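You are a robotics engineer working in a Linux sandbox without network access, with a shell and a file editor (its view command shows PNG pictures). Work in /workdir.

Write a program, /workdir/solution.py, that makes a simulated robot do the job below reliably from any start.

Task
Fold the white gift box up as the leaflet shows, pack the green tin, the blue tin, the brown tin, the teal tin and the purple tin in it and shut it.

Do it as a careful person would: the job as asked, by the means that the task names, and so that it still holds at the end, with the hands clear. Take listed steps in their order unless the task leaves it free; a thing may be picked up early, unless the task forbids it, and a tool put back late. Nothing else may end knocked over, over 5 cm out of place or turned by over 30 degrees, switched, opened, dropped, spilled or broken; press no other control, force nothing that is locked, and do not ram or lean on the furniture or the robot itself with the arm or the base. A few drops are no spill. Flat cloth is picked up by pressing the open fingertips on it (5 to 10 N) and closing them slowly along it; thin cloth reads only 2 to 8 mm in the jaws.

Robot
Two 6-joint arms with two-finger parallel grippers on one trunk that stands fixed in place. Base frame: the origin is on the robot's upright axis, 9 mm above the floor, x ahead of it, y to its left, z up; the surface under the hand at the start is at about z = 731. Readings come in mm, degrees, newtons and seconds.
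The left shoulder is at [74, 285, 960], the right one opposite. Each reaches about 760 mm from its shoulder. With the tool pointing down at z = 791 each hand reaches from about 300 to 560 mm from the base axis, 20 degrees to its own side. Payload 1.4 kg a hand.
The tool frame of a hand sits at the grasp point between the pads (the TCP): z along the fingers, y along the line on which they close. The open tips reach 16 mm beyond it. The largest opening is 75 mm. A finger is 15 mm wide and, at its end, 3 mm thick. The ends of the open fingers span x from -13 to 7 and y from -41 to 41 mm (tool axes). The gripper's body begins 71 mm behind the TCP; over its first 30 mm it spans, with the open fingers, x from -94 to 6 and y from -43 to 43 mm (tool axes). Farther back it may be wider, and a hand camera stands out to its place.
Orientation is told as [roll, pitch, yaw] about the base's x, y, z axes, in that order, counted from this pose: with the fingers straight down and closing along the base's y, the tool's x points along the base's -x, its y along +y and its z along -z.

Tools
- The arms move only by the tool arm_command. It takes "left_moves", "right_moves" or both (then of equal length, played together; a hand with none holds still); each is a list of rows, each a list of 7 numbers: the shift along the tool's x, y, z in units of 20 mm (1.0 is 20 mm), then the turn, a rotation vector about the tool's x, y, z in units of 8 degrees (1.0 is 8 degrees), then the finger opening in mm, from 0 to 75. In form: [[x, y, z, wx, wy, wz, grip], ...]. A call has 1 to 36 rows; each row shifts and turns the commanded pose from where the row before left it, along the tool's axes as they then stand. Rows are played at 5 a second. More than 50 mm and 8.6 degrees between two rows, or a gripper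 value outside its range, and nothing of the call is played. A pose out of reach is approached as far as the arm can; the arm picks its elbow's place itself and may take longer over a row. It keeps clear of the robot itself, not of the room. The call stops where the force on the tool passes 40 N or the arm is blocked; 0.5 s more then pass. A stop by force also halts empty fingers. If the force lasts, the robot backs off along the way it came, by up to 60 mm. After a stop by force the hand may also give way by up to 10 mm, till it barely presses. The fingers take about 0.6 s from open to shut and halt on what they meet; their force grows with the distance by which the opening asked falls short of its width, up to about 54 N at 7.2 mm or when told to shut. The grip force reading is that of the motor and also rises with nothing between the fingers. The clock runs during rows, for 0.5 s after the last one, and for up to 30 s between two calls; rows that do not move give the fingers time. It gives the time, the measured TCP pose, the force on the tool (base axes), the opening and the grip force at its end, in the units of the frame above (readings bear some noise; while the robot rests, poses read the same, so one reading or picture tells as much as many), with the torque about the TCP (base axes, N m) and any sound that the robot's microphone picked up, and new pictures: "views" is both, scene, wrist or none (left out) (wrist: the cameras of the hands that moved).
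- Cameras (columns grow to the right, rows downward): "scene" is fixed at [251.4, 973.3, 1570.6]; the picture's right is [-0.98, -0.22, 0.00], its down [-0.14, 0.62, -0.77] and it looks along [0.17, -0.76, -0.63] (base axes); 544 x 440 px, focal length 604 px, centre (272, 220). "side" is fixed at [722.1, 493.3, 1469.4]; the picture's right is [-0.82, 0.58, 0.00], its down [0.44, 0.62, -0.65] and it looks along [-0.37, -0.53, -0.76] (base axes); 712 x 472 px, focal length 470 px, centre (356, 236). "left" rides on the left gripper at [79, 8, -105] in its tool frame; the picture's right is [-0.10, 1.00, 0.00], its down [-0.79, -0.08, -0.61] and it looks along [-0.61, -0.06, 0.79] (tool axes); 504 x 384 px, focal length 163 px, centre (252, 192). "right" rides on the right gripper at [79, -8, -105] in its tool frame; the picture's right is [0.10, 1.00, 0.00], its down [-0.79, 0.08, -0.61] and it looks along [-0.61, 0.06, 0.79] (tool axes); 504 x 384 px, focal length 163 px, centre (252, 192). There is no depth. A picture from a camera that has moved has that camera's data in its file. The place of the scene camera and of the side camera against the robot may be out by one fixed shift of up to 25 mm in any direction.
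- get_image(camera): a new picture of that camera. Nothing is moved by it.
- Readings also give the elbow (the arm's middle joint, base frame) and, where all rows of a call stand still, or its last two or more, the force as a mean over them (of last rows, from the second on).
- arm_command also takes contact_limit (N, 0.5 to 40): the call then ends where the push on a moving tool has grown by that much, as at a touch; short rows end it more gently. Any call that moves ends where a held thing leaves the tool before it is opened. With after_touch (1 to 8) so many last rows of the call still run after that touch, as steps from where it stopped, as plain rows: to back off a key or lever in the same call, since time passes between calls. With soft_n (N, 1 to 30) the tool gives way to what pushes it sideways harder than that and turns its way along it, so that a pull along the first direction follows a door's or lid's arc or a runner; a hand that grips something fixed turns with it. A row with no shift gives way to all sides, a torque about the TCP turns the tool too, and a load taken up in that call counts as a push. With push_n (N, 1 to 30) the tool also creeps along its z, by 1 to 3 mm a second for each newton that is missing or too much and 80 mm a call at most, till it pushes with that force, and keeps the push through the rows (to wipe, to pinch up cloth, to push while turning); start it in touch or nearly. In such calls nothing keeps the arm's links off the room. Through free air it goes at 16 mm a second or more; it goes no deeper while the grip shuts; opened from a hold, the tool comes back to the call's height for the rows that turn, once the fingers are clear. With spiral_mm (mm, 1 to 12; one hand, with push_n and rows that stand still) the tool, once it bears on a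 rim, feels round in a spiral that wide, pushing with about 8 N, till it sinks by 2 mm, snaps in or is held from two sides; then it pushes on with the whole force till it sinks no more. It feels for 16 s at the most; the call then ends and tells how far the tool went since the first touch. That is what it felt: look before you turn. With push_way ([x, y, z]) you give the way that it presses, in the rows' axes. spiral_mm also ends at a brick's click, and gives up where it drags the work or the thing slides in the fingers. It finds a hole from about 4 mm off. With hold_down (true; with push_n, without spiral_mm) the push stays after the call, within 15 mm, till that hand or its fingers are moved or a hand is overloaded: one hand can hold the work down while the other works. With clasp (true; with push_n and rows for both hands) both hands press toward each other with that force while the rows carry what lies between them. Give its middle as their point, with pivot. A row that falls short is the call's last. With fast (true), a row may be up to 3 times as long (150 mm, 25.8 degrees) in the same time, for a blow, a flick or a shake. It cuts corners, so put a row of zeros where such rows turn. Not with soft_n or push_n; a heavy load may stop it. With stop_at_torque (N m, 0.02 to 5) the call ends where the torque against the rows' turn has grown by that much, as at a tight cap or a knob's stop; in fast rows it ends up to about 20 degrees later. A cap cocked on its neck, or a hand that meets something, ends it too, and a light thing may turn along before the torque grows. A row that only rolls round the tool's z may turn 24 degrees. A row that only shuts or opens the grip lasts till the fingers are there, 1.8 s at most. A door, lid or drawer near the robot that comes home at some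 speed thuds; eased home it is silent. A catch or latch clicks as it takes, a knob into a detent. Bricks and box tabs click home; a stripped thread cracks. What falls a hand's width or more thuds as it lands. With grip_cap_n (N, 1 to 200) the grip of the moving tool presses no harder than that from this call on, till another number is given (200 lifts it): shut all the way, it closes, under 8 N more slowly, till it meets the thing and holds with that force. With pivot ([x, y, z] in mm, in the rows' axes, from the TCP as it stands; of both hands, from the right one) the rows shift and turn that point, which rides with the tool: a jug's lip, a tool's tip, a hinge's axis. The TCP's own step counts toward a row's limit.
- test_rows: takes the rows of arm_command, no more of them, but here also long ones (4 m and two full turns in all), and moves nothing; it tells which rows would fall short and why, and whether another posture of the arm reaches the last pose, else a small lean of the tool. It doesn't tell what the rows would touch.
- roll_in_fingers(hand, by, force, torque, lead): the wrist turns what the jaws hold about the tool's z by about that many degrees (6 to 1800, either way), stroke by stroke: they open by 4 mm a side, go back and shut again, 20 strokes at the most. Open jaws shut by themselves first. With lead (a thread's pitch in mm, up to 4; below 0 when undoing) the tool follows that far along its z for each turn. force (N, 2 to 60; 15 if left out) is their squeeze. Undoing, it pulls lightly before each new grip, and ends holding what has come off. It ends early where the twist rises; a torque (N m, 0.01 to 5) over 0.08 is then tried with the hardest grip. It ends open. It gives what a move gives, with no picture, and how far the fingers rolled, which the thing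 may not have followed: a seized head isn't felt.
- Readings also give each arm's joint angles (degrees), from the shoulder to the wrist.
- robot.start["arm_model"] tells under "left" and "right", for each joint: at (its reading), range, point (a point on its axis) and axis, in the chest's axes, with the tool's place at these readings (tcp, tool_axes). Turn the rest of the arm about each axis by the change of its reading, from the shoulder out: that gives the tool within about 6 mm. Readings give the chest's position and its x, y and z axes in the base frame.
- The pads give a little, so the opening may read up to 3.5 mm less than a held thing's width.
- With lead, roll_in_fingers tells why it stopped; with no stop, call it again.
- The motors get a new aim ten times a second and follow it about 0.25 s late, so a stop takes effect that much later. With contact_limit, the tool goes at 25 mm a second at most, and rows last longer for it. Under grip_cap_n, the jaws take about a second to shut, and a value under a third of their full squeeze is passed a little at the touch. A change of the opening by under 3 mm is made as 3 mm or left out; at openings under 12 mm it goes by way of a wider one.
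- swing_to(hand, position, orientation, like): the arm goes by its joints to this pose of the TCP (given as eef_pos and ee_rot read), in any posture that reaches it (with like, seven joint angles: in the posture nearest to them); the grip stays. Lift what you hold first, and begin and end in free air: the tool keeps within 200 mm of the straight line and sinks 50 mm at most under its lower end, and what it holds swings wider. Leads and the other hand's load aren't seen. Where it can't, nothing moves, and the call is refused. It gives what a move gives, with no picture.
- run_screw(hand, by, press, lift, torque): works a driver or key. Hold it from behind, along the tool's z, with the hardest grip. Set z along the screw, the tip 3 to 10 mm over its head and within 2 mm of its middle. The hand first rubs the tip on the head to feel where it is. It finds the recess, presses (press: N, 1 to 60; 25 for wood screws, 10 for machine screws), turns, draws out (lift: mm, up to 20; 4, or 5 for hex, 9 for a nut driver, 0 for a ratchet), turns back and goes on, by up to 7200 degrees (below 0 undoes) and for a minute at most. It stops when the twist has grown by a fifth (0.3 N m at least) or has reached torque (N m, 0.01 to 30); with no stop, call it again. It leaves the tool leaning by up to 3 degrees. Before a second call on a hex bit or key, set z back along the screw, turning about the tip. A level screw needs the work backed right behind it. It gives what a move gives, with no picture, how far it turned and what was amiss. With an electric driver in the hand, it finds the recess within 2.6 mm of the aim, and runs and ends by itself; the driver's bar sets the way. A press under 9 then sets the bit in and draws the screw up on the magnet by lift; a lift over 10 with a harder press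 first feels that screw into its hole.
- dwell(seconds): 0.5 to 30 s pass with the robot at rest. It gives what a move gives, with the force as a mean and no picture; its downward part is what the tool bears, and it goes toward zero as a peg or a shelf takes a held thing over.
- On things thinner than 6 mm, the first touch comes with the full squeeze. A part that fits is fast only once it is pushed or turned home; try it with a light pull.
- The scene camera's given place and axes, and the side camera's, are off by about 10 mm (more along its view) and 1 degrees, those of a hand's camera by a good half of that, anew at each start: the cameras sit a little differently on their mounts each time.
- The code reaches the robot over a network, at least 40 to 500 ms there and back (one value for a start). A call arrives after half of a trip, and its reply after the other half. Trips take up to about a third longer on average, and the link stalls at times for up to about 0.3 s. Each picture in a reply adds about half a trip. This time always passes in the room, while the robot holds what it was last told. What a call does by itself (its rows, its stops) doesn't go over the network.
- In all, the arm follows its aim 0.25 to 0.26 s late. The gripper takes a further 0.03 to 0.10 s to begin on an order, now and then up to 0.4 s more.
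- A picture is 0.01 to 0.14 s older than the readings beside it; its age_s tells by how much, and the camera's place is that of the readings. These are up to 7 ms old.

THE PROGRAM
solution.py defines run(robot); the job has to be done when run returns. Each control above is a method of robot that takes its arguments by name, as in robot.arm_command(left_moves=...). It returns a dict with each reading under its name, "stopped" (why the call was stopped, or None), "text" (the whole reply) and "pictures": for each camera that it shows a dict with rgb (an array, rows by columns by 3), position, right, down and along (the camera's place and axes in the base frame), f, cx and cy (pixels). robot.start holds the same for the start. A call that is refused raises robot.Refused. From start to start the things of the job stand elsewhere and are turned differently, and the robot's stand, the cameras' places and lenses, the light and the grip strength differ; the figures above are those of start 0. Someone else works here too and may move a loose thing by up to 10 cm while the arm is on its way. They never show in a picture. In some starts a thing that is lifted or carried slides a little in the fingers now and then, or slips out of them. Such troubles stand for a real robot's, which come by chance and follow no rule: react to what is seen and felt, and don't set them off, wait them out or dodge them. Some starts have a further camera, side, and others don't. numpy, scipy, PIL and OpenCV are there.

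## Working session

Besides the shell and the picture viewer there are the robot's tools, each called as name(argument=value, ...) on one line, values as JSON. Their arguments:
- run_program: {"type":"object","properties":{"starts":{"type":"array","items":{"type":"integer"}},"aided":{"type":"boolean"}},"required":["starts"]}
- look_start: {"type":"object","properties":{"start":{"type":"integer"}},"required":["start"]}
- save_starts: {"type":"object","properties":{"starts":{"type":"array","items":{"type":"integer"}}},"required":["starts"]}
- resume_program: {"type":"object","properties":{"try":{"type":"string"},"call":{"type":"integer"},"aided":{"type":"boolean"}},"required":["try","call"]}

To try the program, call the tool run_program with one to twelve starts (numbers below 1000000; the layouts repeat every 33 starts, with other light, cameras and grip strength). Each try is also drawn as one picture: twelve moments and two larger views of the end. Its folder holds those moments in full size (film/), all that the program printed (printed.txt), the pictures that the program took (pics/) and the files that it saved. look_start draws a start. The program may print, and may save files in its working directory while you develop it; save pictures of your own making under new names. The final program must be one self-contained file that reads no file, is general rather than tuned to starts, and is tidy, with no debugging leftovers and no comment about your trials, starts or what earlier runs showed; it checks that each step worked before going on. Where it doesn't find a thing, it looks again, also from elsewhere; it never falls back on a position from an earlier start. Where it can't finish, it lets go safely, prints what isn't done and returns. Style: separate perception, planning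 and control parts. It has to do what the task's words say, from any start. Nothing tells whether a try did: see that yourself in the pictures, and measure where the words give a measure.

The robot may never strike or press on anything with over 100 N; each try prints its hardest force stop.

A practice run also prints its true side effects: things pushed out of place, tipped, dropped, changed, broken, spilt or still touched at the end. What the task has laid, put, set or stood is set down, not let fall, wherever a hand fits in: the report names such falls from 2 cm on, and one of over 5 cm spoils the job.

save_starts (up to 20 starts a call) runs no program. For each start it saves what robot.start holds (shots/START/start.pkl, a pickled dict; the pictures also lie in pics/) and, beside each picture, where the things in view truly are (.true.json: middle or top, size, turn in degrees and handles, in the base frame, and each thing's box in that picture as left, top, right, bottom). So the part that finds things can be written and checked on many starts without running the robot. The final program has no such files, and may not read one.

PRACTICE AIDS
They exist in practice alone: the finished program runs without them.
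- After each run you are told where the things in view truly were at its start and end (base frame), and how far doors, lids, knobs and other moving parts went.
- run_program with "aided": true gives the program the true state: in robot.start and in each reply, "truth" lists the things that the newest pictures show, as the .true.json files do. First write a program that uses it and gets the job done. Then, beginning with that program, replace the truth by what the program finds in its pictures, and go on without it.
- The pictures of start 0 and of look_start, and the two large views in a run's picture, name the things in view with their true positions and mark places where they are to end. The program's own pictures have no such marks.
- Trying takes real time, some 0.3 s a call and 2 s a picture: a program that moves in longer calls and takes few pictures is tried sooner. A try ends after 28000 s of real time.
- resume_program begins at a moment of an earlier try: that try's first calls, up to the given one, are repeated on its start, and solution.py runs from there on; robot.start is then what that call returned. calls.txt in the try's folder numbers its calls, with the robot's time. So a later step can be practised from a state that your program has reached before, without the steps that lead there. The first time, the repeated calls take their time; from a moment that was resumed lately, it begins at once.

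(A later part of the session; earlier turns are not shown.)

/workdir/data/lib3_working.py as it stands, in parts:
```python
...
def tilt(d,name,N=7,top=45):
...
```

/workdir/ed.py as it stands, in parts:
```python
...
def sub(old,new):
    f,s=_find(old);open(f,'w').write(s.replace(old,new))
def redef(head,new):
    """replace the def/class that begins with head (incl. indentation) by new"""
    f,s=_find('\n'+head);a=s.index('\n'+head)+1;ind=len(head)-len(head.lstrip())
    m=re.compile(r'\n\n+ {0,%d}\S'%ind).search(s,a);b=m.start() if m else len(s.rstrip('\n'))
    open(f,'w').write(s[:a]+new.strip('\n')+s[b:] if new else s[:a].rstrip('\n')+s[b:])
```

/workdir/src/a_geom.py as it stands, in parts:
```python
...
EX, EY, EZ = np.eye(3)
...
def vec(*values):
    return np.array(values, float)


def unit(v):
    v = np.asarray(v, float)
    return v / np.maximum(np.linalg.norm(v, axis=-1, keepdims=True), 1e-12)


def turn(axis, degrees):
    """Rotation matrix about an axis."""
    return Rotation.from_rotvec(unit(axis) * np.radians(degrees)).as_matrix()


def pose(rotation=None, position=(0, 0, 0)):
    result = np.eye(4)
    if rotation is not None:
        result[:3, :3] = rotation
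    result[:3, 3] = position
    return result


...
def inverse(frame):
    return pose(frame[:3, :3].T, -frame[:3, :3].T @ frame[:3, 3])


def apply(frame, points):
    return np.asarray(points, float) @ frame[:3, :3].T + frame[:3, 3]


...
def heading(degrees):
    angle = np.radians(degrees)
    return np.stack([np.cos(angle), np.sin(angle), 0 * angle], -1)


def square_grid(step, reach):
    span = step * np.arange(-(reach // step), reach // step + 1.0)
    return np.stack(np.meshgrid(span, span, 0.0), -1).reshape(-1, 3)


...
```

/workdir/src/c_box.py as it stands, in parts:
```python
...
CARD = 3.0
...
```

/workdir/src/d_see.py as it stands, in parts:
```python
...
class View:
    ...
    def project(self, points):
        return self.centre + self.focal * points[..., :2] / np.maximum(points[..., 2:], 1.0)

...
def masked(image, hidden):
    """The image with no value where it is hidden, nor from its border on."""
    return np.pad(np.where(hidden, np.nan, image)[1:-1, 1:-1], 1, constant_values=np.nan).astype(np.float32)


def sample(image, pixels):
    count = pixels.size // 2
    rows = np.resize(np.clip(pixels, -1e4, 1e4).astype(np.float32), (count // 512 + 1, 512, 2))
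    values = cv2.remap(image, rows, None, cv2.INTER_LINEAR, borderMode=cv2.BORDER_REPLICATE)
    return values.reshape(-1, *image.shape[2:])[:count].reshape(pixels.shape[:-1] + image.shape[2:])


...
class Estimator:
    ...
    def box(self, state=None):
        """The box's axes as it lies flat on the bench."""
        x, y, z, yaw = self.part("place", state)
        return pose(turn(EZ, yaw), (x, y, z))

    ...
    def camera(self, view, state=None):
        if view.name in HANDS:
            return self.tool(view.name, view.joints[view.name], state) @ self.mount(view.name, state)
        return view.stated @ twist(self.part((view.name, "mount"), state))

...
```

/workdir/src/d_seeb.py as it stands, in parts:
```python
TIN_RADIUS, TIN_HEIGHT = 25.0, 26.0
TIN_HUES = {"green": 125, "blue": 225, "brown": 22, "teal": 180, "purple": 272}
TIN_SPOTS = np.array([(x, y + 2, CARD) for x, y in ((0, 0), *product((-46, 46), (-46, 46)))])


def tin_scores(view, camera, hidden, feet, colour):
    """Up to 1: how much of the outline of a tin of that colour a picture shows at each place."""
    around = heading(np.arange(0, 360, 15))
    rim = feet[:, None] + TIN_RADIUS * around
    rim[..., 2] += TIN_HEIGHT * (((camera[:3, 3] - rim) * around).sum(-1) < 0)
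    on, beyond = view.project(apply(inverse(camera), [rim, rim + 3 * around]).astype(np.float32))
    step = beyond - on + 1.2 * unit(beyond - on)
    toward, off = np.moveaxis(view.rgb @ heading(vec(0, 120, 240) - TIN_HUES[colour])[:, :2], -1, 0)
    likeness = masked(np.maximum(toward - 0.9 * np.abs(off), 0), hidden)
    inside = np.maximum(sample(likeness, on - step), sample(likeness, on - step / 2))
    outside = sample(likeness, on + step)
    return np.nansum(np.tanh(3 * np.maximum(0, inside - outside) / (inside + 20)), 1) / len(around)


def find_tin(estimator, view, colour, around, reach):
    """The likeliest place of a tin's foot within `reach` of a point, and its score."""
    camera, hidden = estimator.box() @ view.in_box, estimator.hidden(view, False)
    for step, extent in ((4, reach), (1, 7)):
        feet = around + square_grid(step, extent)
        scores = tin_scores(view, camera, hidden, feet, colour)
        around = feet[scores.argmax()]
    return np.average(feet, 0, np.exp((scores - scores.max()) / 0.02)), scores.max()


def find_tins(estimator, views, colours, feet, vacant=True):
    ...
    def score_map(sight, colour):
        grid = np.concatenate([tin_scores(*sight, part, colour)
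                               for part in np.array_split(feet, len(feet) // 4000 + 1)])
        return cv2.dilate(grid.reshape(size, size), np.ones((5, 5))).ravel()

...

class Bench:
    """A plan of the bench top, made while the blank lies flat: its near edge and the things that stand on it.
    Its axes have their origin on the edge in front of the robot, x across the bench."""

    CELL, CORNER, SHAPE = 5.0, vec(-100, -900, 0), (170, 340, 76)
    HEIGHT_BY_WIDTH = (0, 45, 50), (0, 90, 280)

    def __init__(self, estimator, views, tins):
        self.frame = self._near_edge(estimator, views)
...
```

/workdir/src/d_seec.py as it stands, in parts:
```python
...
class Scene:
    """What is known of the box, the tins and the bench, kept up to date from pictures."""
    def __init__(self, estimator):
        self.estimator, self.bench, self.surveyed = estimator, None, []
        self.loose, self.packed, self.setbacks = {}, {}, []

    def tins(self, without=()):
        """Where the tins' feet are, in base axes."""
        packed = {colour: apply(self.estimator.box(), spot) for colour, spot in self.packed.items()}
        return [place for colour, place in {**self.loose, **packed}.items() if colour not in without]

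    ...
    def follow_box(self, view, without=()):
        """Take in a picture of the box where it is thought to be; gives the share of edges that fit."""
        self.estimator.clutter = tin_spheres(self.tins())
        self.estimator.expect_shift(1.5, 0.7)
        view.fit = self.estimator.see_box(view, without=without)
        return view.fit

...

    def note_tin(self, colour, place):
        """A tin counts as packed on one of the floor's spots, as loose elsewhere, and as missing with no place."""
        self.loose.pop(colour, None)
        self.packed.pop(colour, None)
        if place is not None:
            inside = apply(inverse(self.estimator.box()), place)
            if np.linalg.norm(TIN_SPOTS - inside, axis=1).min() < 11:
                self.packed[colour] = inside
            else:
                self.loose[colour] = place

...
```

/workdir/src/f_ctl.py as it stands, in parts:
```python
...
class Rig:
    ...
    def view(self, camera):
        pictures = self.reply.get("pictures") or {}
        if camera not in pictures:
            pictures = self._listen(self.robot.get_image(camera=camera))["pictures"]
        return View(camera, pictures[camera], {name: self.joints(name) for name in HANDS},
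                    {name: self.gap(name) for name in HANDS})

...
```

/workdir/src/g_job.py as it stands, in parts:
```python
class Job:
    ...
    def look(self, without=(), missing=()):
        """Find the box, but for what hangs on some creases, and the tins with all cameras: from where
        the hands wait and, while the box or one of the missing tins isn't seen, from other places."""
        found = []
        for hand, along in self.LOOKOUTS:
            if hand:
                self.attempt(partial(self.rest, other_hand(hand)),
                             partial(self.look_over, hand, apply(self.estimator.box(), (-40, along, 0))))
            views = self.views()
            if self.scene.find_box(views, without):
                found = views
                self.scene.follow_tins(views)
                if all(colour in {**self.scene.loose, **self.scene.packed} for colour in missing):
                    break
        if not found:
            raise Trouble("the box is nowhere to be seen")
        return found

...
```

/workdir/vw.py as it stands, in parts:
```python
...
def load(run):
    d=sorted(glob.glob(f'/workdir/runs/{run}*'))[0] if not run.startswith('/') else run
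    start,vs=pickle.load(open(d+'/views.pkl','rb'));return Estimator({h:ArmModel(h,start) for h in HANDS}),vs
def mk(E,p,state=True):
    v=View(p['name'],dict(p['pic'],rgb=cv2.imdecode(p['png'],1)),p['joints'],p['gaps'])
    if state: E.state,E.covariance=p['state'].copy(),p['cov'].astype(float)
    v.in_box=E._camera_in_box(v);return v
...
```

View /workdir/v/m.png

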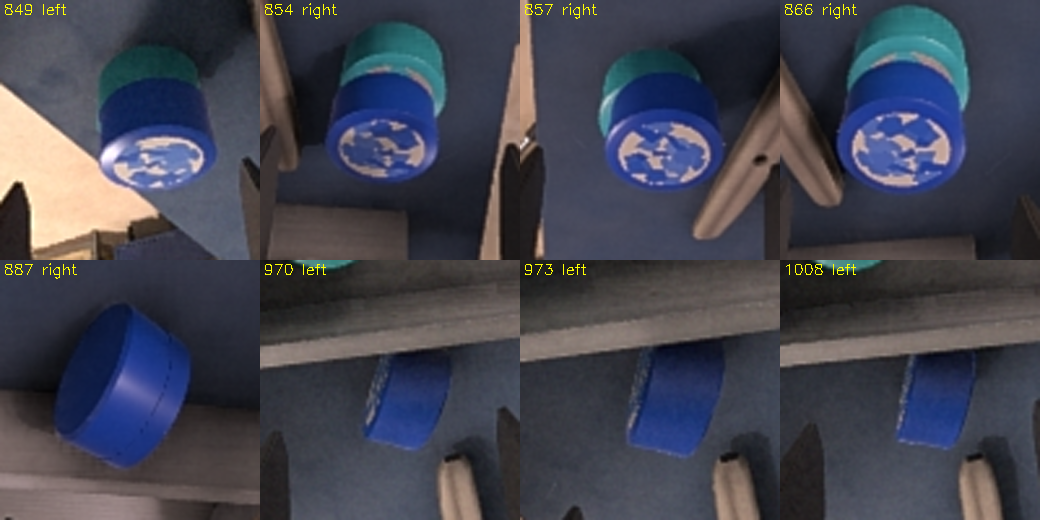

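```bash
cd /workdir && cp -r src src_bak_115 && cat ed.py && cat src/a_geom.py | sed -n '1,125p' | grep -A4 -E '^def (turn|heading|square_grid|azimuth|unit|sample|masked)' ; grep -n -A8 -E '^def (sample|masked)' src/d_see.py; sed -n '1,135p' src/e_plan.py
```

```text
import glob,re
def _find(old):
    fs=[f for f in glob.glob('/workdir/src/*.py') if old in open(f).read()]
    assert len(fs)==1 and open(fs[0]).read().count(old)==1,(old,fs)
    return fs[0],open(fs[0]).read()
def sub(old,new):
    f,s=_find(old);open(f,'w').write(s.replace(old,new))
def redef(head,new):
    """replace the def/class that begins with head (incl. indentation) by new"""
    f,s=_find('\n'+head);a=s.index('\n'+head)+1;ind=len(head)-len(head.lstrip())
    m=re.compile(r'\n\n+ {0,%d}\S'%ind).search(s,a);b=m.start() if m else len(s.rstrip('\n'))
    open(f,'w').write(s[:a]+new.strip('\n')+s[b:] if new else s[:a].rstrip('\n')+s[b:])
def unit(v):
    v = np.asarray(v, float)
    return v / np.maximum(np.linalg.norm(v, axis=-1, keepdims=True), 1e-12)


def turn(axis, degrees):
    """Rotation matrix about an axis."""
    return Rotation.from_rotvec(unit(axis) * np.radians(degrees)).as_matrix()


--
def heading(degrees):
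    angle = np.radians(degrees)
    return np.stack([np.cos(angle), np.sin(angle), 0 * angle], -1)


def square_grid(step, reach):
    span = step * np.arange(-(reach // step), reach // step + 1.0)
    return np.stack(np.meshgrid(span, span, 0.0), -1).reshape(-1, 3)


--
def azimuth(v):
    return float(np.degrees(np.arctan2(v[1], v[0])))


def wrap(degrees):
74:def masked(image, hidden):
75-    """The image with no value where it is hidden, nor from its border on."""
76-    return np.pad(np.where(hidden, np.nan, image)[1:-1, 1:-1], 1, constant_values=np.nan).astype(np.float32)
77-
78-
79:def sample(image, pixels):
80-    count = pixels.size // 2
81-    rows = np.resize(np.clip(pixels, -1e4, 1e4).astype(np.float32), (count // 512 + 1, 512, 2))
82-    values = cv2.remap(image, rows, None, cv2.INTER_LINEAR, borderMode=cv2.BORDER_REPLICATE)
83-    return values.reshape(-1, *image.shape[2:])[:count].reshape(pixels.shape[:-1] + image.shape[2:])
84-
85-
86-def nearest_steps(grey, pixels, normals, spread, either_way):
87-    """Offset along each normal of the likeliest step from bright to dark, and its contrast."""


# ---------------------------------------------------------------------------
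# Planning
# ---------------------------------------------------------------------------

class Trouble(Exception):
    """A step can't be carried out."""


class OutOfReach(Trouble):
    """There is no room or reach for a step as things stand."""


class Aim:
    """Where a tool truly is to be, its opening, and the force (N) and torque (N m) that its fingertips exert."""

    def __init__(self, tool, gap, force=(0, 0, 0), torque=(0, 0, 0), shut=False, stride=30):
        self.tool, self.gap, self.force, self.torque = tool, gap, vec(*force), vec(*torque)
        self.shut, self.stride = shut, stride

    def opening(self):
        return 0.0 if self.shut else np.clip(self.gap, 0, OPEN)

    def toward(self, other, share):
        return Aim(blend(self.tool, other.tool, share), self.gap + share * (other.gap - self.gap),
                   self.force + share * (other.force - self.force), self.torque + share * (other.torque - self.torque),
                   other.shut, other.stride)

    def placed(self, frame):
        return Aim(frame @ self.tool, self.gap, frame[:3, :3] @ self.force, frame[:3, :3] @ self.torque,
                   self.shut, self.stride)


class Mark:
    """One moment of a stroke, in box axes: a spot of the hand lies on a point, the hand is swung
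    from the attitude that the planner picks for the stroke, and some creases have new angles.
    `carry` is how far the box has been moved by then, `stride` the longest step on the way there, and `support`
    the share of its force that a helping hand keeps. `then` is what follows: so many seconds of rest, a correction
    ("settle", "feel"), a check ("gripped", "arrived", "sunk", "borne") or the helper's leaving ("alone")."""

    SHUT_TIPS = np.array([(x, side * y, z) for side in (1, -1)
                          for x, y, z in ((5.7, 2, FINGER_END), (-8, 2, FINGER_END), (6.5, 4.5, 0), (-20, 4.5, 0))])

    def __init__(self, point, spot, gap, force=(0, 0, 0), **more):
        self.point, self.spot, self.gap, self.force = vec(*point), vec(*spot), gap, vec(*force)
        self.swing, self.carry, self.torque, self.angles = np.eye(3), np.eye(4), np.zeros(3), {}
        self.shut, self.against, self.stride, self.then, self.support = False, None, 30, None, 1.0
        vars(self).update(more)

    def but(self, **changes):
        return Mark(**{**vars(self), **changes})

    def tools(self, attitudes):
        tools = np.zeros(attitudes.shape[:-2] + (4, 4))
        tools[..., :3, :3] = self.swing @ attitudes
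        tools[..., :3, 3] = self.point - tools[..., :3, :3] @ self.spot
        tools[..., 3, 3] = 1
        if self.against is not None:
            bulge = (self.against @ tools[..., :3, :3] @ (self.SHUT_TIPS - self.spot).T).max(-1)
            tools[..., :3, 3] -= bulge[..., None] * self.against
        return self.carry @ tools

    def aim(self, attitude):
        return Aim(self.tools(attitude), self.gap, self.force, self.torque, self.shut, self.stride)


def ending(marks, then):
    return marks[:-1] + [marks[-1].but(then=then)]


class Option:
    """One way to make a stroke: its marks, the attitudes to choose from (with what each costs),
    and the panels that the fingers may come close to. It begins at least at the height `hover`,
    and its key marks are the ones checked for room."""

    def __init__(self, marks, attitudes, touching=tuple(PANELS), cost=0.0, hover=75, **details):
        self.hover = marks[0].but(point=np.maximum(marks[0].point, (-1e4, -1e4, hover)), stride=30, then=None)
        self.marks, self.touching, self.details = marks, touching, {"away": None, "bends": {}, **details}
        self.attitudes, self.costs = attitudes[0], attitudes[1] + cost
        marks = [self.hover] + marks
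        traits = np.array([np.r_[apply(mark.carry, mark.point) - mark.spot, 4 * mark.force, mark.gap / 2,
                                 130 * (mark.carry[:3, :3] @ mark.swing).ravel()] for mark in marks])
        self.keys = [marks[index] for index in corners_of(traits, 14)]


def corners_of(line, tolerance):
    """Indices of the points that a polyline needs to keep its shape."""
    if len(line) < 3:
        return list(range(len(line)))
    chord, offsets = line[-1] - line[0], line - line[0]
    strays = np.linalg.norm(offsets - np.clip(offsets @ chord / (chord @ chord + 1e-9), 0, 1)[:, None] * chord, axis=1)
    split = strays.argmax() if strays.max() > tolerance else len(line) // 2
    if strays.max() <= tolerance and np.linalg.norm(chord[:3]) < 80:
        return [0, len(line) - 1]
    return corners_of(line[:split + 1], tolerance)[:-1] + [split + k for k in corners_of(line[split:], tolerance)]


def attitudes(facings, pitches, rolls=(0,), cost=lambda facing, pitch, roll: (pitch / 80) ** 2 + (roll / 60) ** 2):
    grid = [(facing, pitch, roll) for facing in facings for pitch in pitches for roll in rolls]
    turns = Rotation.from_euler("ZXY", [(facing, roll, -pitch) for facing, pitch, roll in grid], degrees=True)
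    return turns.as_matrix() @ np.diag([-1.0, 1, -1]), np.array([cost(*angles) for angles in grid])


def block_distance(points, low, high):
    return np.linalg.norm(np.maximum(0, np.maximum(low - points, points - high)), axis=-1)


def sphere_gaps(centres, radii, others):
    """Least gap between each set of spheres and the other spheres (x, y, z, radius)."""
    if not len(others):
        return np.full(centres.shape[:-2], 1e3)
    squares = (centres ** 2).sum(-1)[..., None] - 2 * centres @ others[:, :3].T + (others[:, :3] ** 2).sum(1)
    return (np.sqrt(np.maximum(squares, 0)) - radii[:, None] - others[:, 3]).min((-1, -2))


class Planner:
    """Picks hand attitudes and ways that stay in reach and clear of the robot, the room and the box."""

    TRUNK = [CHEST, (vec(-80, -25, 0), vec(-15, 25, 1500)),
             (vec(0, 245, 850), vec(120, 355, 1005)), (vec(0, -355, 850), vec(120, -245, 1005))]
    ARMS_APART, MOST_GIVE = 12, 21
    TRAVEL_ROOM = {"reach": 8, "box": 26, "bench": 26, "trunk": 6, "tins": 22, "things": 16, "other arm": 10}

    def __init__(self, scene, without=(), box=None, angles=None):
        self.estimator, self.arms, self.bench = scene.estimator, scene.estimator.arms, scene.bench
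        self.tins, self.setbacks = tin_spheres(scene.tins(without)), scene.setbacks
        self.box = self.estimator.box() if box is None else box
        self.angles = self.estimator.angles() if angles is None else angles

    def commands(self, hand, tools, mark=None):
        """The poses that have to be commanded, which are what the robot checks against itself."""
        arm, joints = self.arms[hand], self.estimator.readings_for(hand, tools)
        if mark:
            joints = joints + arm.give(joints, self.box[:3, :3] @ mark.force, self.box[:3, :3] @ mark.torque)
```

```bash
cd /workdir && sed -n '135,262p' src/e_plan.py
```

```text
            joints = joints + arm.give(joints, self.box[:3, :3] @ mark.force, self.box[:3, :3] @ mark.torque)
        return arm.chain(joints)[0]

    def spheres(self, hand, commands, tools):
        """The room that an arm takes up, where it is commanded to be and where it is."""
        (commanded, actual), radii = self.arms[hand].hull(np.array([commands, tools]), OPEN)
        centres = np.concatenate([commanded, actual], -2)
        return np.concatenate([centres, np.r_[radii, radii - 8][:, None] + 0 * centres[..., :1]], -1)

    def clearances(self, hand, tools, gap, mark=None, touching=(), others=()):
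        """How far (mm) tool poses stay from each kind of hindrance."""
        arm, commands = self.arms[hand], self.commands(hand, tools, mark)
        centres, radii = arm.hull(tools, gap)
        depth = arm.hand_hull(gap)[:, 2]
        count, bulky = len(depth), depth < (-35 if touching else 50)
        frames, to_box = panel_frames({**self.angles, **(mark.angles if mark else {})}), np.full(len(tools), 1e3)
        for name, panel in PANELS.items():
            local = apply(inverse(self.box @ (mark.carry if mark else np.eye(4)) @ frames[name]), centres)
            gaps = block_distance(local, panel.outline.min(0), panel.outline.max(0)) - np.minimum(radii, 42) - CARD / 2
            if name in touching:
                gaps[:, np.flatnonzero(~bulky)] = 1e3
            to_box = np.minimum(to_box, gaps.min(1))
        checked = arm.hull(commands, OPEN)[0]
        own = (np.linalg.norm(checked[:, :count, None] - checked[:, None, -4:], axis=-1)
               - radii[:count, None] - radii[-4:])
        trunk = [(block_distance(checked, *block) - radii)[:, :count + 3].min(1) for block in self.TRUNK]
        pressing = mark is not None and mark.force[2] < 0 and mark.point[2] < 10
        (joints, margins), readings = arm.solve(np.array([tools, commands])), self.estimator.readings_for(hand, tools)
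        return {"edge": self.bench.inset(tools[:, :3] @ (*(mark.spot if mark else TIPS), 1)) - 5 + 1e3 * (not pressing),
                "reach": np.minimum(margins.min(0) - 2, 4 * (self.MOST_GIVE - np.abs(joints[1] - readings).max(-1))),
                "box": to_box,
                "bench": (centres[..., 2] - radii)[:, np.flatnonzero(bulky)].min(1) - self.box[2, 3] - 2,
                "trunk": np.min(trunk + [own.min((1, 2))], 0) - 12,
                "tins": sphere_gaps(centres[:, :count], radii[:count], self.tins) - 2,
                "things": (self.bench.room(centres) - np.minimum(radii, 42)).min(1) - 2,
                "other arm": sphere_gaps(checked, radii, others) - self.ARMS_APART}

    @staticmethod
    def strain(clearances):
        """A cost that grows as clearances shrink, and steeply where they are used up."""
        scales = {"edge": 5, "reach": 6, "box": 4, "bench": 4, "trunk": 10, "tins": 6, "things": 8, "other arm": 14}
        return sum(np.exp(-np.maximum(gap, 0) / scales[kind]) + np.maximum(-gap, 0) for kind, gap in clearances.items())

    def misgivings(self, hand, tools):
        """A cost for strokes that begin much like one that has gone wrong."""
        return sum(1.5 * np.exp(-(((tools - tool)[:, :3] / (0.5, 0.5, 0.5, 60)) ** 2).sum((1, 2)))
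                   for name, tool in self.setbacks if name == hand)

    def rank(self, options, hands=HANDS, others=None, keep=40):
        """The best choices of option, hand and attitude, cheapest first."""
        choices = []
        for option, hand in product(options, hands):
            tools = np.array([self.box @ mark.tools(option.attitudes) for mark in option.keys])
            alive, least = np.flatnonzero(self.arms[hand].solve(tools)[1].min(0) > 2), {}
            for mark, at_mark in zip(option.keys, tools):
                if len(alive):
                    here = self.clearances(hand, at_mark[alive], mark.gap, mark, option.touching,
                                           (others or {}).get(hand, ()))
                    fair = np.min(list(here.values()), 0) > -6
                    least = {kind: np.minimum(gap, least.get(kind, gap))[fair] for kind, gap in here.items()}
                    alive = alive[fair]
            if len(alive):
                total = option.costs[alive] + self.strain(least) + self.misgivings(hand, tools[0, alive])
                choices += [SimpleNamespace(hand=hand, attitude=option.attitudes[alive[k]], cost=total[k],
                                            hover=option.hover, marks=option.marks, keys=option.keys,
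                                            tools=tools[:, alive[k]],
                                            least={kind: gap[k] for kind, gap in least.items()},  # DEV
                                            **option.details) for k in np.argsort(total)[:keep]]
        return sorted(choices, key=lambda choice: choice.cost)

    def best(self, options, hands=HANDS, others=None):
        choices = self.rank(options, hands, others, keep=1)
        if not choices:
            raise OutOfReach("no hand can get there")
        return choices[0]

    def best_alone(self, options):
        choice = self.best(options)
        return choice, None, choice.cost

    def best_pair(self, options, helpers, mismatch=lambda choice, helper: 0.0):
        """The cheapest pair of a stroke and a helping pose of the other hand that keep clear of each other;
        gives the two and their cost."""
        choices, helping, best = self.rank(options, keep=6), self.rank(helpers), (None, None, 14)
        for hand, other in (HANDS, HANDS[::-1]):
            mates = [helper for helper in helping if helper.hand == other][:400]
            if not mates:
                continue
            tools = np.array([mate.tools[-1] for mate in mates])
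            hulls = self.spheres(other, self.commands(other, tools, mates[0].marks[-1]), tools)
            for choice in [choice for choice in choices if choice.hand == hand][:40]:
                total = choice.cost + np.array([mate.cost + mismatch(choice, mate) for mate in mates])
                alive, gaps = np.arange(len(mates)), np.full(len(mates), 1e3)
                for tool, mark in zip(choice.tools[::-1], choice.keys[::-1]):
                    alive = alive[(total + self.strain({"other arm": gaps}))[alive] < best[2] - 0.03]
                    if len(alive):
                        spheres = np.column_stack(self.arms[hand].hull(self.commands(hand, tool, mark), OPEN))
                        gaps[alive] = np.minimum(gaps[alive], sphere_gaps(hulls[alive, :, :3], hulls[0, :, 3], spheres)
                                                 - self.ARMS_APART)
                total += self.strain({"other arm": gaps})
                if len(alive) and total[alive].min() < best[2]:
                    index = alive[total[alive].argmin()]
                    choice.least["other arm"] = gaps[index]  # DEV
                    best = (choice, mates[index], total[index])
        if best[0] is None:
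            raise OutOfReach("the two hands can't get there together")
        return best

    def way(self, hand, start, goal, gap, others):
        """Tool poses along a clear way between two poses, straight in joint space between a few corners."""
        arm, random = self.arms[hand], np.random.default_rng(0)
        first, last = arm.solve(start)[0], arm.solve(goal)[0]

        def rate(corners):
            corners = [first, *corners, last]
            joints = np.vstack([np.linspace(a, b, int(np.abs((b - a) * (1, 1, 1, 0.6, 0.5, 0.3)).max() / 1.5) + 2)[1:]
                                for a, b in zip(corners, corners[1:])])
            tools = arm.chain(joints)[0]
            gone = np.cumsum(np.linalg.norm(np.diff(np.vstack([first, joints]), axis=0), axis=1))
            share = np.minimum(1, np.minimum(gone, gone[-1] - gone) / 14)
            gaps = self.clearances(hand, tools, gap, others=others)
            nearer_end = (gone > gone[-1] / 2).astype(int)
            short = sum(np.maximum(0, room - (1 - share) * np.maximum(0, room + 2 - ends[kind][nearer_end])
                                   - gaps[kind])
                        for kind, room in self.TRAVEL_ROOM.items())
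            return short.max() + 0.1 * short.mean() + gone[-1] / 60, short.max(), corners[1:-1], tools

        def raised(tool, height):
```

```bash
cd /workdir && python3 - <<'E'
exec(open('/workdir/ed.py').read())
redef('def tin_scores','''
def tin_scores(view, camera, hidden, feet, colour, tilt):
    """Up to 1: how much of the outline of a tin of that colour and tilt a picture shows at each place."""
    around, axis = heading(np.arange(0, 360, 15)) @ tilt.T, tilt[:, 2]
    rim = tin_middle(feet[:, None], tilt) + TIN_RADIUS * around
    sight = camera[:3, 3] - rim
    ends = -np.sign((sight * around).sum(-1) * (sight @ axis))[..., None] * axis
    rim += TIN_HEIGHT / 2 * ends
    on, beyond = view.project(apply(inverse(camera), [rim, rim + 3 * (around + ends * (1, 1, 0))]).astype(np.float32))
    step = beyond - on + 1.2 * unit(beyond - on)
    toward, off = np.moveaxis(view.rgb @ heading(vec(0, 120, 240) - TIN_HUES[colour])[:, :2], -1, 0)
    likeness = masked(np.maximum(toward - 0.9 * np.abs(off), 0), hidden)
    inside = np.maximum(sample(likeness, on - step), sample(likeness, on - step / 2))
    outside = sample(likeness, on + step)
    return np.nansum(np.tanh(3 * np.maximum(0, inside - outside) / (inside + 20)), 1) / len(around)
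''')
sub('''def tin_scores(''','''def tin_middle(foot, tilt):
    return foot + np.interp(tilt[2, 2], (0, 1), (TIN_RADIUS, TIN_HEIGHT / 2)) * EZ


def tin_scores(''')
sub('''*product((-46, 46), (-46, 46)))])
''','''*product((-46, 46), (-46, 46)))])
UPRIGHT, ON_EDGE = np.eye(3), [turn(heading(direction), 90) for direction in range(0, 180, 12)]
''')
sub("def find_tin(estimator, view, colour, around, reach):","def find_tin(estimator, view, colour, around, reach, tilt=UPRIGHT):")
sub("tin_scores(view, camera, hidden, feet, colour)\n","tin_scores(view, camera, hidden, feet, colour, tilt)\n")
sub("tin_scores(*sight, part, colour)","tin_scores(*sight, part, colour, UPRIGHT)")
E
cat dev.py | head -8; cat > t_pose.py <<'E'
"""t_pose.py RUN [every]: posture scores of each true tin in each view"""
exec(open('/workdir/vw.py').read().split("if __name__")[0])
run=sys.argv[1];E,vs=load(run);out=[]
for p in vs:
    if p['place'] is None or not p['doing'].startswith('pack'): continue
    colour=p['doing'].split()[2];v=mk(E,p);S=Scene(E);S.loose,S.packed=p['loose'],p['packed'];S.follow_box(v)
    B=E.box();cam=(B@v.in_box)[:3,3]
    T=pose(turn(EZ,p['place'][3]),p['place'][:3])
    best=None
    for t in p['tins']:
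        c=apply(B@inverse(T),vec(*t));h=c[2]-B[2,3];f=c-h*EZ
        q,s=find_tin(E,v,colour,f,32)
        if best is None or s>best[0]: best=(s,q,h,f)
    if not best or best[0]<.3: continue
    s,q,h,f=best
    def ray(z): return q+(cam-q)*z/(cam[2]-q[2])
    st=find_tin(E,v,colour,ray(26),12)[1]
    ly=max((find_tin(E,v,colour,ray(12)*(1,1,0)+q[2]*EZ,16,t)[::-1]+(i*12,) for i,t in enumerate(ON_EDGE)),key=lambda x:x[0])
    out.append((run,p['n'],p['name'],colour,h,np.linalg.norm(cam-q),s,st,ly[0],ly[2],np.linalg.norm(ly[1]-f)))
pickle.dump(out,open(f'/tmp/pose_{run}.pkl','wb'))
E
nproc; (ls runs | grep -E '^(115|112)_' ; echo 099_start74) | xargs -P 8 -n1 python3 t_pose.py 2>&1 | tail -5
```

```text
import pickle,sys,glob,json,time
for f in sorted(glob.glob('/workdir/src/*.py')): exec(compile(open(f).read(),f,'exec'))
np.set_printoptions(suppress=True,precision=1,linewidth=200)
def draw_last(E,k=2):
    v,hid,o,fits=E.last
    I=cv2.resize(v.rgb[...,::-1],None,fx=k,fy=k,interpolation=cv2.INTER_CUBIC)
    for p,f,c in zip(o.pixels,fits,o.on_card):
        cv2.circle(I,tuple(int(round(x)) for x in (p+.5)*k-.5),1,((255,200,0) if c else (0,255,0)) if f else ((255,0,255) if c else (0,0,255)),-1)
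2
```

```bash
cd /workdir && cat > /tmp/d.py <<'E'
import pickle,glob,numpy as np
R=[r for f in sorted(glob.glob('/tmp/pose_*.pkl')) for r in pickle.load(open(f,'rb'))]
odd=[r for r in R if r[0]=='115_start229' and r[3]=='blue' or r[0]=='099_start74' and r[4]>20]
for r in odd[:48]+odd[-6:]: print(r[0][-3:],r[1],r[2][:2],'h%.0f d%.0f up%.2f st%.2f ly%.2f a%d e%.0f'%r[4:])
N=[r for r in R if r not in odd]
for nm,sel in (('close',lambda r:r[5]<260),('far hand',lambda r:260<r[5]<750),('fixed',lambda r:r[5]>750)):
    A=np.array([r[6:9] for r in N if sel(r)]);print(nm,len(A),'up',np.percentile(A[:,0],[2,10,50]).round(2),'st-up',np.percentile(A[:,1]-A[:,0],[50,90,98,100]).round(2),'ly-up',np.percentile(A[:,2]-A[:,0],[50,90,98,100]).round(2))
    A=np.array([r[6:9] for r in odd if sel(r) and r[4]<33]);print('   lying',len(A),'up',np.percentile(A[:,0],[10,50,90]).round(2),'ly-up',np.percentile(A[:,2]-A[:,0],[0,10,50,90]).round(2))
E
python3 /tmp/d.py | paste - - | column -t -s$'\t' | cut -c1-250
```

```text
bash: column: command not found
```

```bash
cd /workdir && python3 /tmp/d.py | paste - - - | cut -c1-400
```

```text
t74 792 ri h25 d260 up0.75 st0.68 ly0.97 a108 e9	t74 795 ri h25 d184 up0.78 st0.52 ly0.96 a144 e4	229 849 le h39 d242 up0.79 st0.89 ly0.92 a144 e27
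229 854 ri h13 d244 up0.85 st0.91 ly0.93 a24 e17	229 857 ri h39 d232 up0.76 st0.95 ly0.94 a48 e11	229 860 sc h13 d1236 up0.45 st0.44 ly0.64 a84 e53
229 861 ri h39 d453 up0.88 st0.91 ly0.94 a144 e9	229 862 le h13 d637 up0.34 st0.46 ly0.67 a72 e60	229 863 si h13 d1469 up0.95 st0.95 ly0.96 a36 e19
229 887 ri h25 d194 up0.93 st0.45 ly0.96 a48 e2	229 896 sc h24 d1172 up0.47 st0.46 ly0.59 a156 e7	229 897 ri h24 d541 up0.66 st0.57 ly0.86 a84 e7
229 899 si h24 d1512 up0.92 st0.91 ly0.95 a60 e1	229 970 le h24 d230 up0.69 st0.47 ly0.91 a72 e6	229 973 le h24 d213 up0.67 st0.45 ly0.85 a72 e7
229 982 sc h24 d1174 up0.44 st0.43 ly0.52 a36 e5	229 983 ri h24 d538 up0.75 st0.56 ly0.89 a96 e9	229 985 si h24 d1510 up0.92 st0.89 ly0.96 a72 e2
229 1008 le h24 d231 up0.69 st0.48 ly0.93 a72 e7	229 1013 ri h24 d208 up0.69 st0.44 ly0.98 a72 e1	229 1016 ri h24 d222 up0.75 st0.58 ly0.95 a72 e3
229 1021 le h24 d225 up0.65 st0.50 ly0.94 a72 e5	229 1036 sc h24 d1174 up0.45 st0.44 ly0.54 a168 e6	229 1037 ri h24 d540 up0.70 st0.61 ly0.86 a84 e8
229 1039 si h24 d1511 up0.91 st0.88 ly0.95 a72 e2	229 1042 ri h24 d194 up0.78 st0.42 ly0.97 a72 e2	229 1051 sc h25 d1181 up0.48 st0.46 ly0.63 a132 e8
229 1052 ri h25 d526 up0.75 st0.60 ly0.94 a96 e7	229 1054 si h25 d1508 up0.89 st0.85 ly0.95 a84 e2	229 1057 ri h25 d193 up0.71 st0.42 ly0.98 a84 e2
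229 1070 sc h25 d1181 up0.47 st0.45 ly0.67 a132 e8	229 1071 ri h25 d527 up0.81 st0.63 ly0.96 a84 e6	229 1073 si h25 d1508 up0.87 st0.85 ly0.95 a84 e1
229 1078 ri h25 d194 up0.94 st0.52 ly0.96 a84 e1	229 1093 sc h24 d1190 up0.55 st0.48 ly0.80 a108 e6	229 1094 ri h24 d522 up0.89 st0.74 ly0.97 a84 e2
229 1095 le h24 d649 up0.79 st0.66 ly0.88 a96 e15	229 1096 si h24 d1506 up0.90 st0.87 ly0.96 a84 e1	229 1099 le h24 d229 up0.63 st0.56 ly0.92 a84 e5
229 1102 le h24 d214 up0.82 st0.58 ly0.89 a72 e3	229 1105 le h24 d212 up0.77 st0.49 ly0.88 a84 e3	229 1120 sc h24 d1185 up0.50 st0.47 ly0.79 a120 e6
229 1121 ri h24 d527 up0.86 st0.73 ly0.92 a108 e5	229 1122 le h24 d649 up0.77 st0.64 ly0.86 a96 e20	229 1123 si h24 d1509 up0.77 st0.73 ly0.97 a108 e1
229 1126 le h24 d230 up0.67 st0.56 ly0.94 a108 e3	229 1129 le h24 d216 up0.92 st0.64 ly0.94 a108 e2	229 1144 sc h24 d1184 up0.46 st0.41 ly0.66 a120 e8
229 1390 le h24 d214 up0.84 st0.61 ly0.91 a84 e3	229 1413 le h28 d217 up0.85 st0.61 ly0.97 a96 e6	229 1416 sc h28 d1082 up0.79 st0.75 ly0.94 a96 e9
229 1417 ri h28 d715 up0.32 st0.30 ly0.48 a72 e16	229 1418 le h28 d487 up0.76 st0.64 ly0.97 a96 e6	229 1419 si h28 d1596 up0.59 st0.56 ly0.96 a96 e4
close 285 up [0.63 0.71 0.94] st-up [-0.42 -0.23 -0.09 -0.03] ly-up [-0.    0.03  0.12  0.2 ]	   lying 56 up [0.63 0.76 0.9 ] ly-up [-0.15  0.03  0.13  0.29]	far hand 51 up [0.34 0.36 0.66] st-up [-0.02  0.01  0.01  0.03] ly-up [0.07 0.13 0.23 0.24]
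   lying 34 up [0.46 0.7  0.81] ly-up [0.06 0.1  0.17 0.24]	fixed 84 up [0.34 0.39 0.74] st-up [-0.    0.01  0.01  0.03] ly-up [0.03 0.12 0.17 0.27]	   lying 40 up [0.4  0.68 0.9 ] ly-up [0.   0.06 0.12 0.22]
```

```bash
cd /workdir && python3 - <<'E'
exec(open('/workdir/ed.py').read())
sub("def tin_scores(view, camera, hidden, feet, colour, tilt):","def tin_scores(view, camera, hidden, feet, colour, tilt=UPRIGHT, leeway=3.0):")
sub("""    on, beyond = view.project(apply(inverse(camera), [rim, rim + 3 * (around + ends * (1, 1, 0))]).astype(np.float32))
""","""    outward = leeway * unit(around + ends * (1, 1, 0))
    on, beyond = view.project(apply(inverse(camera), [rim, rim + outward]).astype(np.float32))
""")
sub("tin_scores(*sight, part, colour, UPRIGHT)","tin_scores(*sight, part, colour)")
sub("around, reach, tilt=UPRIGHT):","around, reach, tilt=UPRIGHT, leeway=3.0):")
sub("""    for step, extent in ((4, reach), (1, 7)):
        feet = around + square_grid(step, extent)
        scores = tin_scores(view, camera, hidden, feet, colour, tilt)
""","""    for step, extent, slack in ((4, reach, 3.0), (1, 7, leeway)):
        feet = around + square_grid(step, extent)
        scores = tin_scores(view, camera, hidden, feet, colour, tilt, slack)
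""")
E
sed -i 's/    st=find_tin(E,v,colour,ray(26),12)\[1\]/    s=find_tin(E,v,colour,q,8,UPRIGHT,LW)[1];st=find_tin(E,v,colour,ray(26),12,UPRIGHT,LW)[1]/; s/16,t)\[::-1\]/16,t,LW)[::-1]/; s/^run=sys.argv\[1\]/LW=.1;run=sys.argv[1]/' t_pose.py
time (ls runs | grep -E '^(115|112)_' ; echo 099_start74) | xargs -P 2 -n1 python3 t_pose.py 2>&1 | tail -5; sed -i 's/^for r in odd\[:48\]+odd\[-6:\]/for r in [r for r in odd if r[5]<262][:27]/' /tmp/d.py; python3 /tmp/d.py | paste - - - | cut -c1-400
```

```text
t74 792 ri h25 d260 up0.59 st0.50 ly0.92 a60 e3	t74 795 ri h25 d184 up0.57 st0.35 ly0.84 a60 e3	229 849 le h39 d242 up0.68 st0.81 ly0.66 a156 e29
229 854 ri h13 d244 up0.62 st0.84 ly0.70 a144 e19	229 857 ri h39 d232 up0.62 st0.90 ly0.66 a60 e11	229 887 ri h25 d194 up0.64 st0.31 ly0.86 a60 e1
229 970 le h24 d230 up0.42 st0.31 ly0.59 a60 e3	229 973 le h24 d213 up0.42 st0.28 ly0.57 a72 e2	229 1008 le h24 d231 up0.44 st0.32 ly0.71 a72 e3
229 1013 ri h24 d208 up0.49 st0.33 ly0.88 a72 e2	229 1016 ri h24 d222 up0.53 st0.35 ly0.81 a72 e2	229 1021 le h24 d225 up0.36 st0.32 ly0.75 a72 e2
229 1042 ri h24 d194 up0.60 st0.30 ly0.80 a72 e1	229 1057 ri h25 d193 up0.47 st0.32 ly0.83 a84 e2	229 1078 ri h25 d194 up0.70 st0.33 ly0.86 a84 e0
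229 1099 le h24 d229 up0.46 st0.39 ly0.70 a96 e1	229 1102 le h24 d214 up0.66 st0.41 ly0.74 a84 e1	229 1105 le h24 d212 up0.63 st0.36 ly0.64 a84 e1
229 1126 le h24 d230 up0.47 st0.37 ly0.78 a108 e1	229 1129 le h24 d216 up0.65 st0.41 ly0.85 a108 e1	229 1150 le h24 d230 up0.41 st0.33 ly0.78 a96 e2
229 1155 ri h24 d201 up0.64 st0.33 ly0.69 a96 e1	229 1160 le h24 d229 up0.41 st0.35 ly0.65 a84 e2	229 1165 ri h24 d201 up0.64 st0.34 ly0.72 a96 e2
229 1174 le h24 d229 up0.44 st0.33 ly0.75 a96 e2	229 1177 le h24 d222 up0.70 st0.39 ly0.76 a96 e2	229 1180 le h24 d220 up0.47 st0.31 ly0.74 a96 e2
close 285 up [0.51 0.58 0.84] st-up [-0.51 -0.31 -0.2   0.01] ly-up [-0.29 -0.09 -0.02  0.12]	   lying 56 up [0.42 0.53 0.66] ly-up [-0.34  0.03  0.15  0.36]	far hand 51 up [0.28 0.3  0.51] st-up [-0.03  0.01  0.02  0.04] ly-up [0.04 0.12 0.16 0.17]
   lying 34 up [0.41 0.58 0.68] ly-up [0.03 0.05 0.18 0.26]	fixed 84 up [0.27 0.37 0.68] st-up [-0.02  0.01  0.02  0.03] ly-up [0.01 0.09 0.16 0.21]	   lying 40 up [0.33 0.53 0.71] ly-up [-0.08  0.04  0.16  0.24]
real	1m43.347s
user	2m58.626s
sys	0m3.302s
```

```bash
cd /workdir && python3 - <<'E'
exec(open('/workdir/ed.py').read())
sub('''class Bench:''','''def tin_posture(estimator, view, colour, place):
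    """The foot and tilt of a tin that a close picture shows at about this place: it may stand on the bench
    or on another tin, or lie on its edge."""
    box = estimator.box()
    eye = apply(box, view.in_box[:3, 3])
    sight = tin_middle(place, UPRIGHT) - eye

    def fit(height, tilt):
        lift = tin_middle(0, tilt)
        foot = eye + sight * (box[2, 3] + height + lift[2] - eye[2]) / sight[2] - lift
        return *find_tin(estimator, view, colour, foot, 16, tilt, 0.1), tilt

    usual = fit(CARD / 2, UPRIGHT)
    other = max([fit(TIN_HEIGHT + CARD / 2, UPRIGHT)] + [fit(CARD / 2, tilt) for tilt in ON_EDGE], key=itemgetter(1))
    return (other if other[1] > max(0.56, usual[1] + 0.04) else usual)[::2]


def label_way(estimator, view, foot, tilt):
    """The way that the label of a tin on its edge faces: the longer, the more squarely an end is seen."""
    camera, middle = estimator.box() @ view.in_box, tin_middle(foot, tilt)
    facing = unit(camera[:3, 3] - middle) @ tilt[:, 2]
    end = middle + (square_grid(2, 12) + np.sign(facing) * TIN_HEIGHT / 2 * EZ) @ tilt.T
    grey = sample(view.grey, view.project(apply(inverse(camera), end)))
    return tilt[:, 2] * facing ** 3 * np.sign(grey.std() - 0.15 * grey.mean())


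class Bench:''')
sub("self.loose, self.packed, self.setbacks = {}, {}, []","self.loose, self.packed, self.on_edge, self.setbacks = {}, {}, {}, []")
redef('    def note_tin','''
    def examine_tins(self, view, colour):
        """Note how a tin and the loose ones that crowd it lie in a close picture; says whether that is as thought."""
        places, as_thought = self.tin_places(), True
        for name, place in places.items():
            if name == colour or name in self.loose and np.linalg.norm(place - places[colour]) < 1.9 * TIN_RADIUS:
                foot, tilt = tin_posture(self.estimator, view, name, place)
                before = self.on_edge.pop(name, 0 * EZ)
                if tilt is not UPRIGHT:
                    self.on_edge[name] = label_way(self.estimator, view, foot, tilt) + before @ tilt[:, 2] * tilt[:, 2]
                shifted = abs(foot[2] - place[2]) > 10
                self.note_tin(name, foot if shifted or name in self.on_edge else place)
                as_thought &= not shifted and np.linalg.norm(unit(self.on_edge.get(name, 0 * EZ)) - unit(before)) < 0.3
        return as_thought

    def note_tin(self, colour, place):
        """A tin counts as packed where it stands on one of the floor's spots, as missing with no place,
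        and else as loose."""
        self.loose.pop(colour, None)
        self.packed.pop(colour, None)
        if place is not None:
            inside = apply(inverse(self.estimator.box()), place)
            if np.linalg.norm(TIN_SPOTS - inside, axis=1).min() < 11 and colour not in self.on_edge:
                self.packed[colour] = inside
            else:
                self.loose[colour] = place
''')
redef('    def tins','''
    def tin_places(self):
        """Where the tins' feet are, in base axes."""
        return {**self.loose, **{colour: apply(self.estimator.box(), spot) for colour, spot in self.packed.items()}}

    def tins(self, without=()):
        return [place for colour, place in self.tin_places().items() if colour not in without]
''')
sub("colour in {**self.scene.loose, **self.scene.packed} for","colour in self.scene.tin_places() for")
E
head -30 src/a_geom.py; grep -n -B2 -A12 'class View' src/d_see.py; sed -n '1,140p' src/f_ctl.py | grep -n -A32 'def play'
```

```text
"""Folds a flat gift box up, packs five tins in it and shuts it.

Perception keeps one estimate of the box's place, its crease angles and the errors of the arms and cameras,
by fitting a jointed model of the blank to the pictures. Planning writes each fold as a stroke in the box's axes
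and picks the hands, attitudes and ways for it. Control plays the strokes on the soft arms and checks each one.
Lengths are in mm, angles in degrees and forces in newtons.
"""
import re
from contextlib import suppress
from functools import partial
from itertools import accumulate, compress, product
from types import SimpleNamespace

import cv2
import numpy as np
from scipy import ndimage
from scipy.spatial.distance import cdist
from scipy.spatial.transform import Rotation

HANDS = ("left", "right")
EX, EY, EZ = np.eye(3)


# ---------------------------------------------------------------------------
# Geometry
# ---------------------------------------------------------------------------

def vec(*values):
    return np.array(values, float)

4-# ---------------------------------------------------------------------------
5-
6:class View:
7-    """One picture with its lens and the arm readings that go with it."""
8-
9-    def __init__(self, name, picture, joints, gaps):
10-        self.name, self.joints, self.gaps = name, joints, gaps
11-        self.rgb = np.asarray(picture["rgb"], np.uint8)
12-        self.stated, self.in_box, self.fit = camera_pose(picture), None, np.nan
13-        self.focal = picture["f"]
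14-        self.centre = vec(picture["cx"], picture["cy"]) - 0.5
15-        self.grey = cv2.GaussianBlur(self.rgb.astype(np.float32) @ np.float32([0.55, 0.4, 0.05]), (0, 0), 0.7)
16-        self.slopes = np.dstack(np.gradient(np.log(self.grey + 15))[::-1])
17-        self.colour = cv2.GaussianBlur(self.rgb.astype(np.float32), (0, 0), 1.0) + 5
18-        self.paleness = np.log(self.grey + 15) / 2 - 3 * coolness(self.colour)
101:    def play(self, paths, holding=False):
102-        """Lead each hand through its aims. Card that slides between the fingers is reported
103-        as a lost load, which only counts when `holding`."""
104-        orders, poses = [], dict(self.commanded)
105-        for leg in range(max(map(len, paths.values()))):
106-            ends = {name: path[min(leg, len(path) - 1)] for name, path in paths.items()}
107-            count = max(max(steps_between(self.aim[name].tool, end.tool, end.stride, 7.5),
108-                            int(np.ceil(abs(end.gap - self.aim[name].gap) / end.stride))) for name, end in ends.items())
109-            for k in range(1, count + 1):
110-                aims = {name: self.aim[name].toward(end, k / count) for name, end in ends.items()}
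111-                order = {name: (self._command_for(name, aim), aim.opening()) for name, aim in aims.items()}
112-                orders += self._eased(poses, order, 48)
113-                poses.update({name: goal for name, (goal, _) in order.items()})
114-            self.aim.update(ends)
115-        stops = 0
116-        while orders:
117-            rest, orders = self._send(orders[:36]), orders[36:]
118-            if rest:
119-                stops += 1
120-                if holding or stops > 6 or "held thing" not in self.stop:
121-                    raise self._broken_off(self.stop)
122-                orders = (self._eased(self.commanded, rest[0], 20)
123-                          + [{**rest[0], **order} for order in rest[1:] + orders])
124-
125-    def wait(self, seconds):
126-        self._take(self.robot.dwell(seconds=seconds))
127-        if self.stop:
128-            raise self._broken_off(self.stop)
129-
130-    def miss(self, name):
131-        return apply(self.aim[name].tool, (0, 0, FINGER_END)) - apply(self.tool(name), (0, 0, FINGER_END))
132-
133-    def settle(self, name, tolerance=1.5, tries=3):
```

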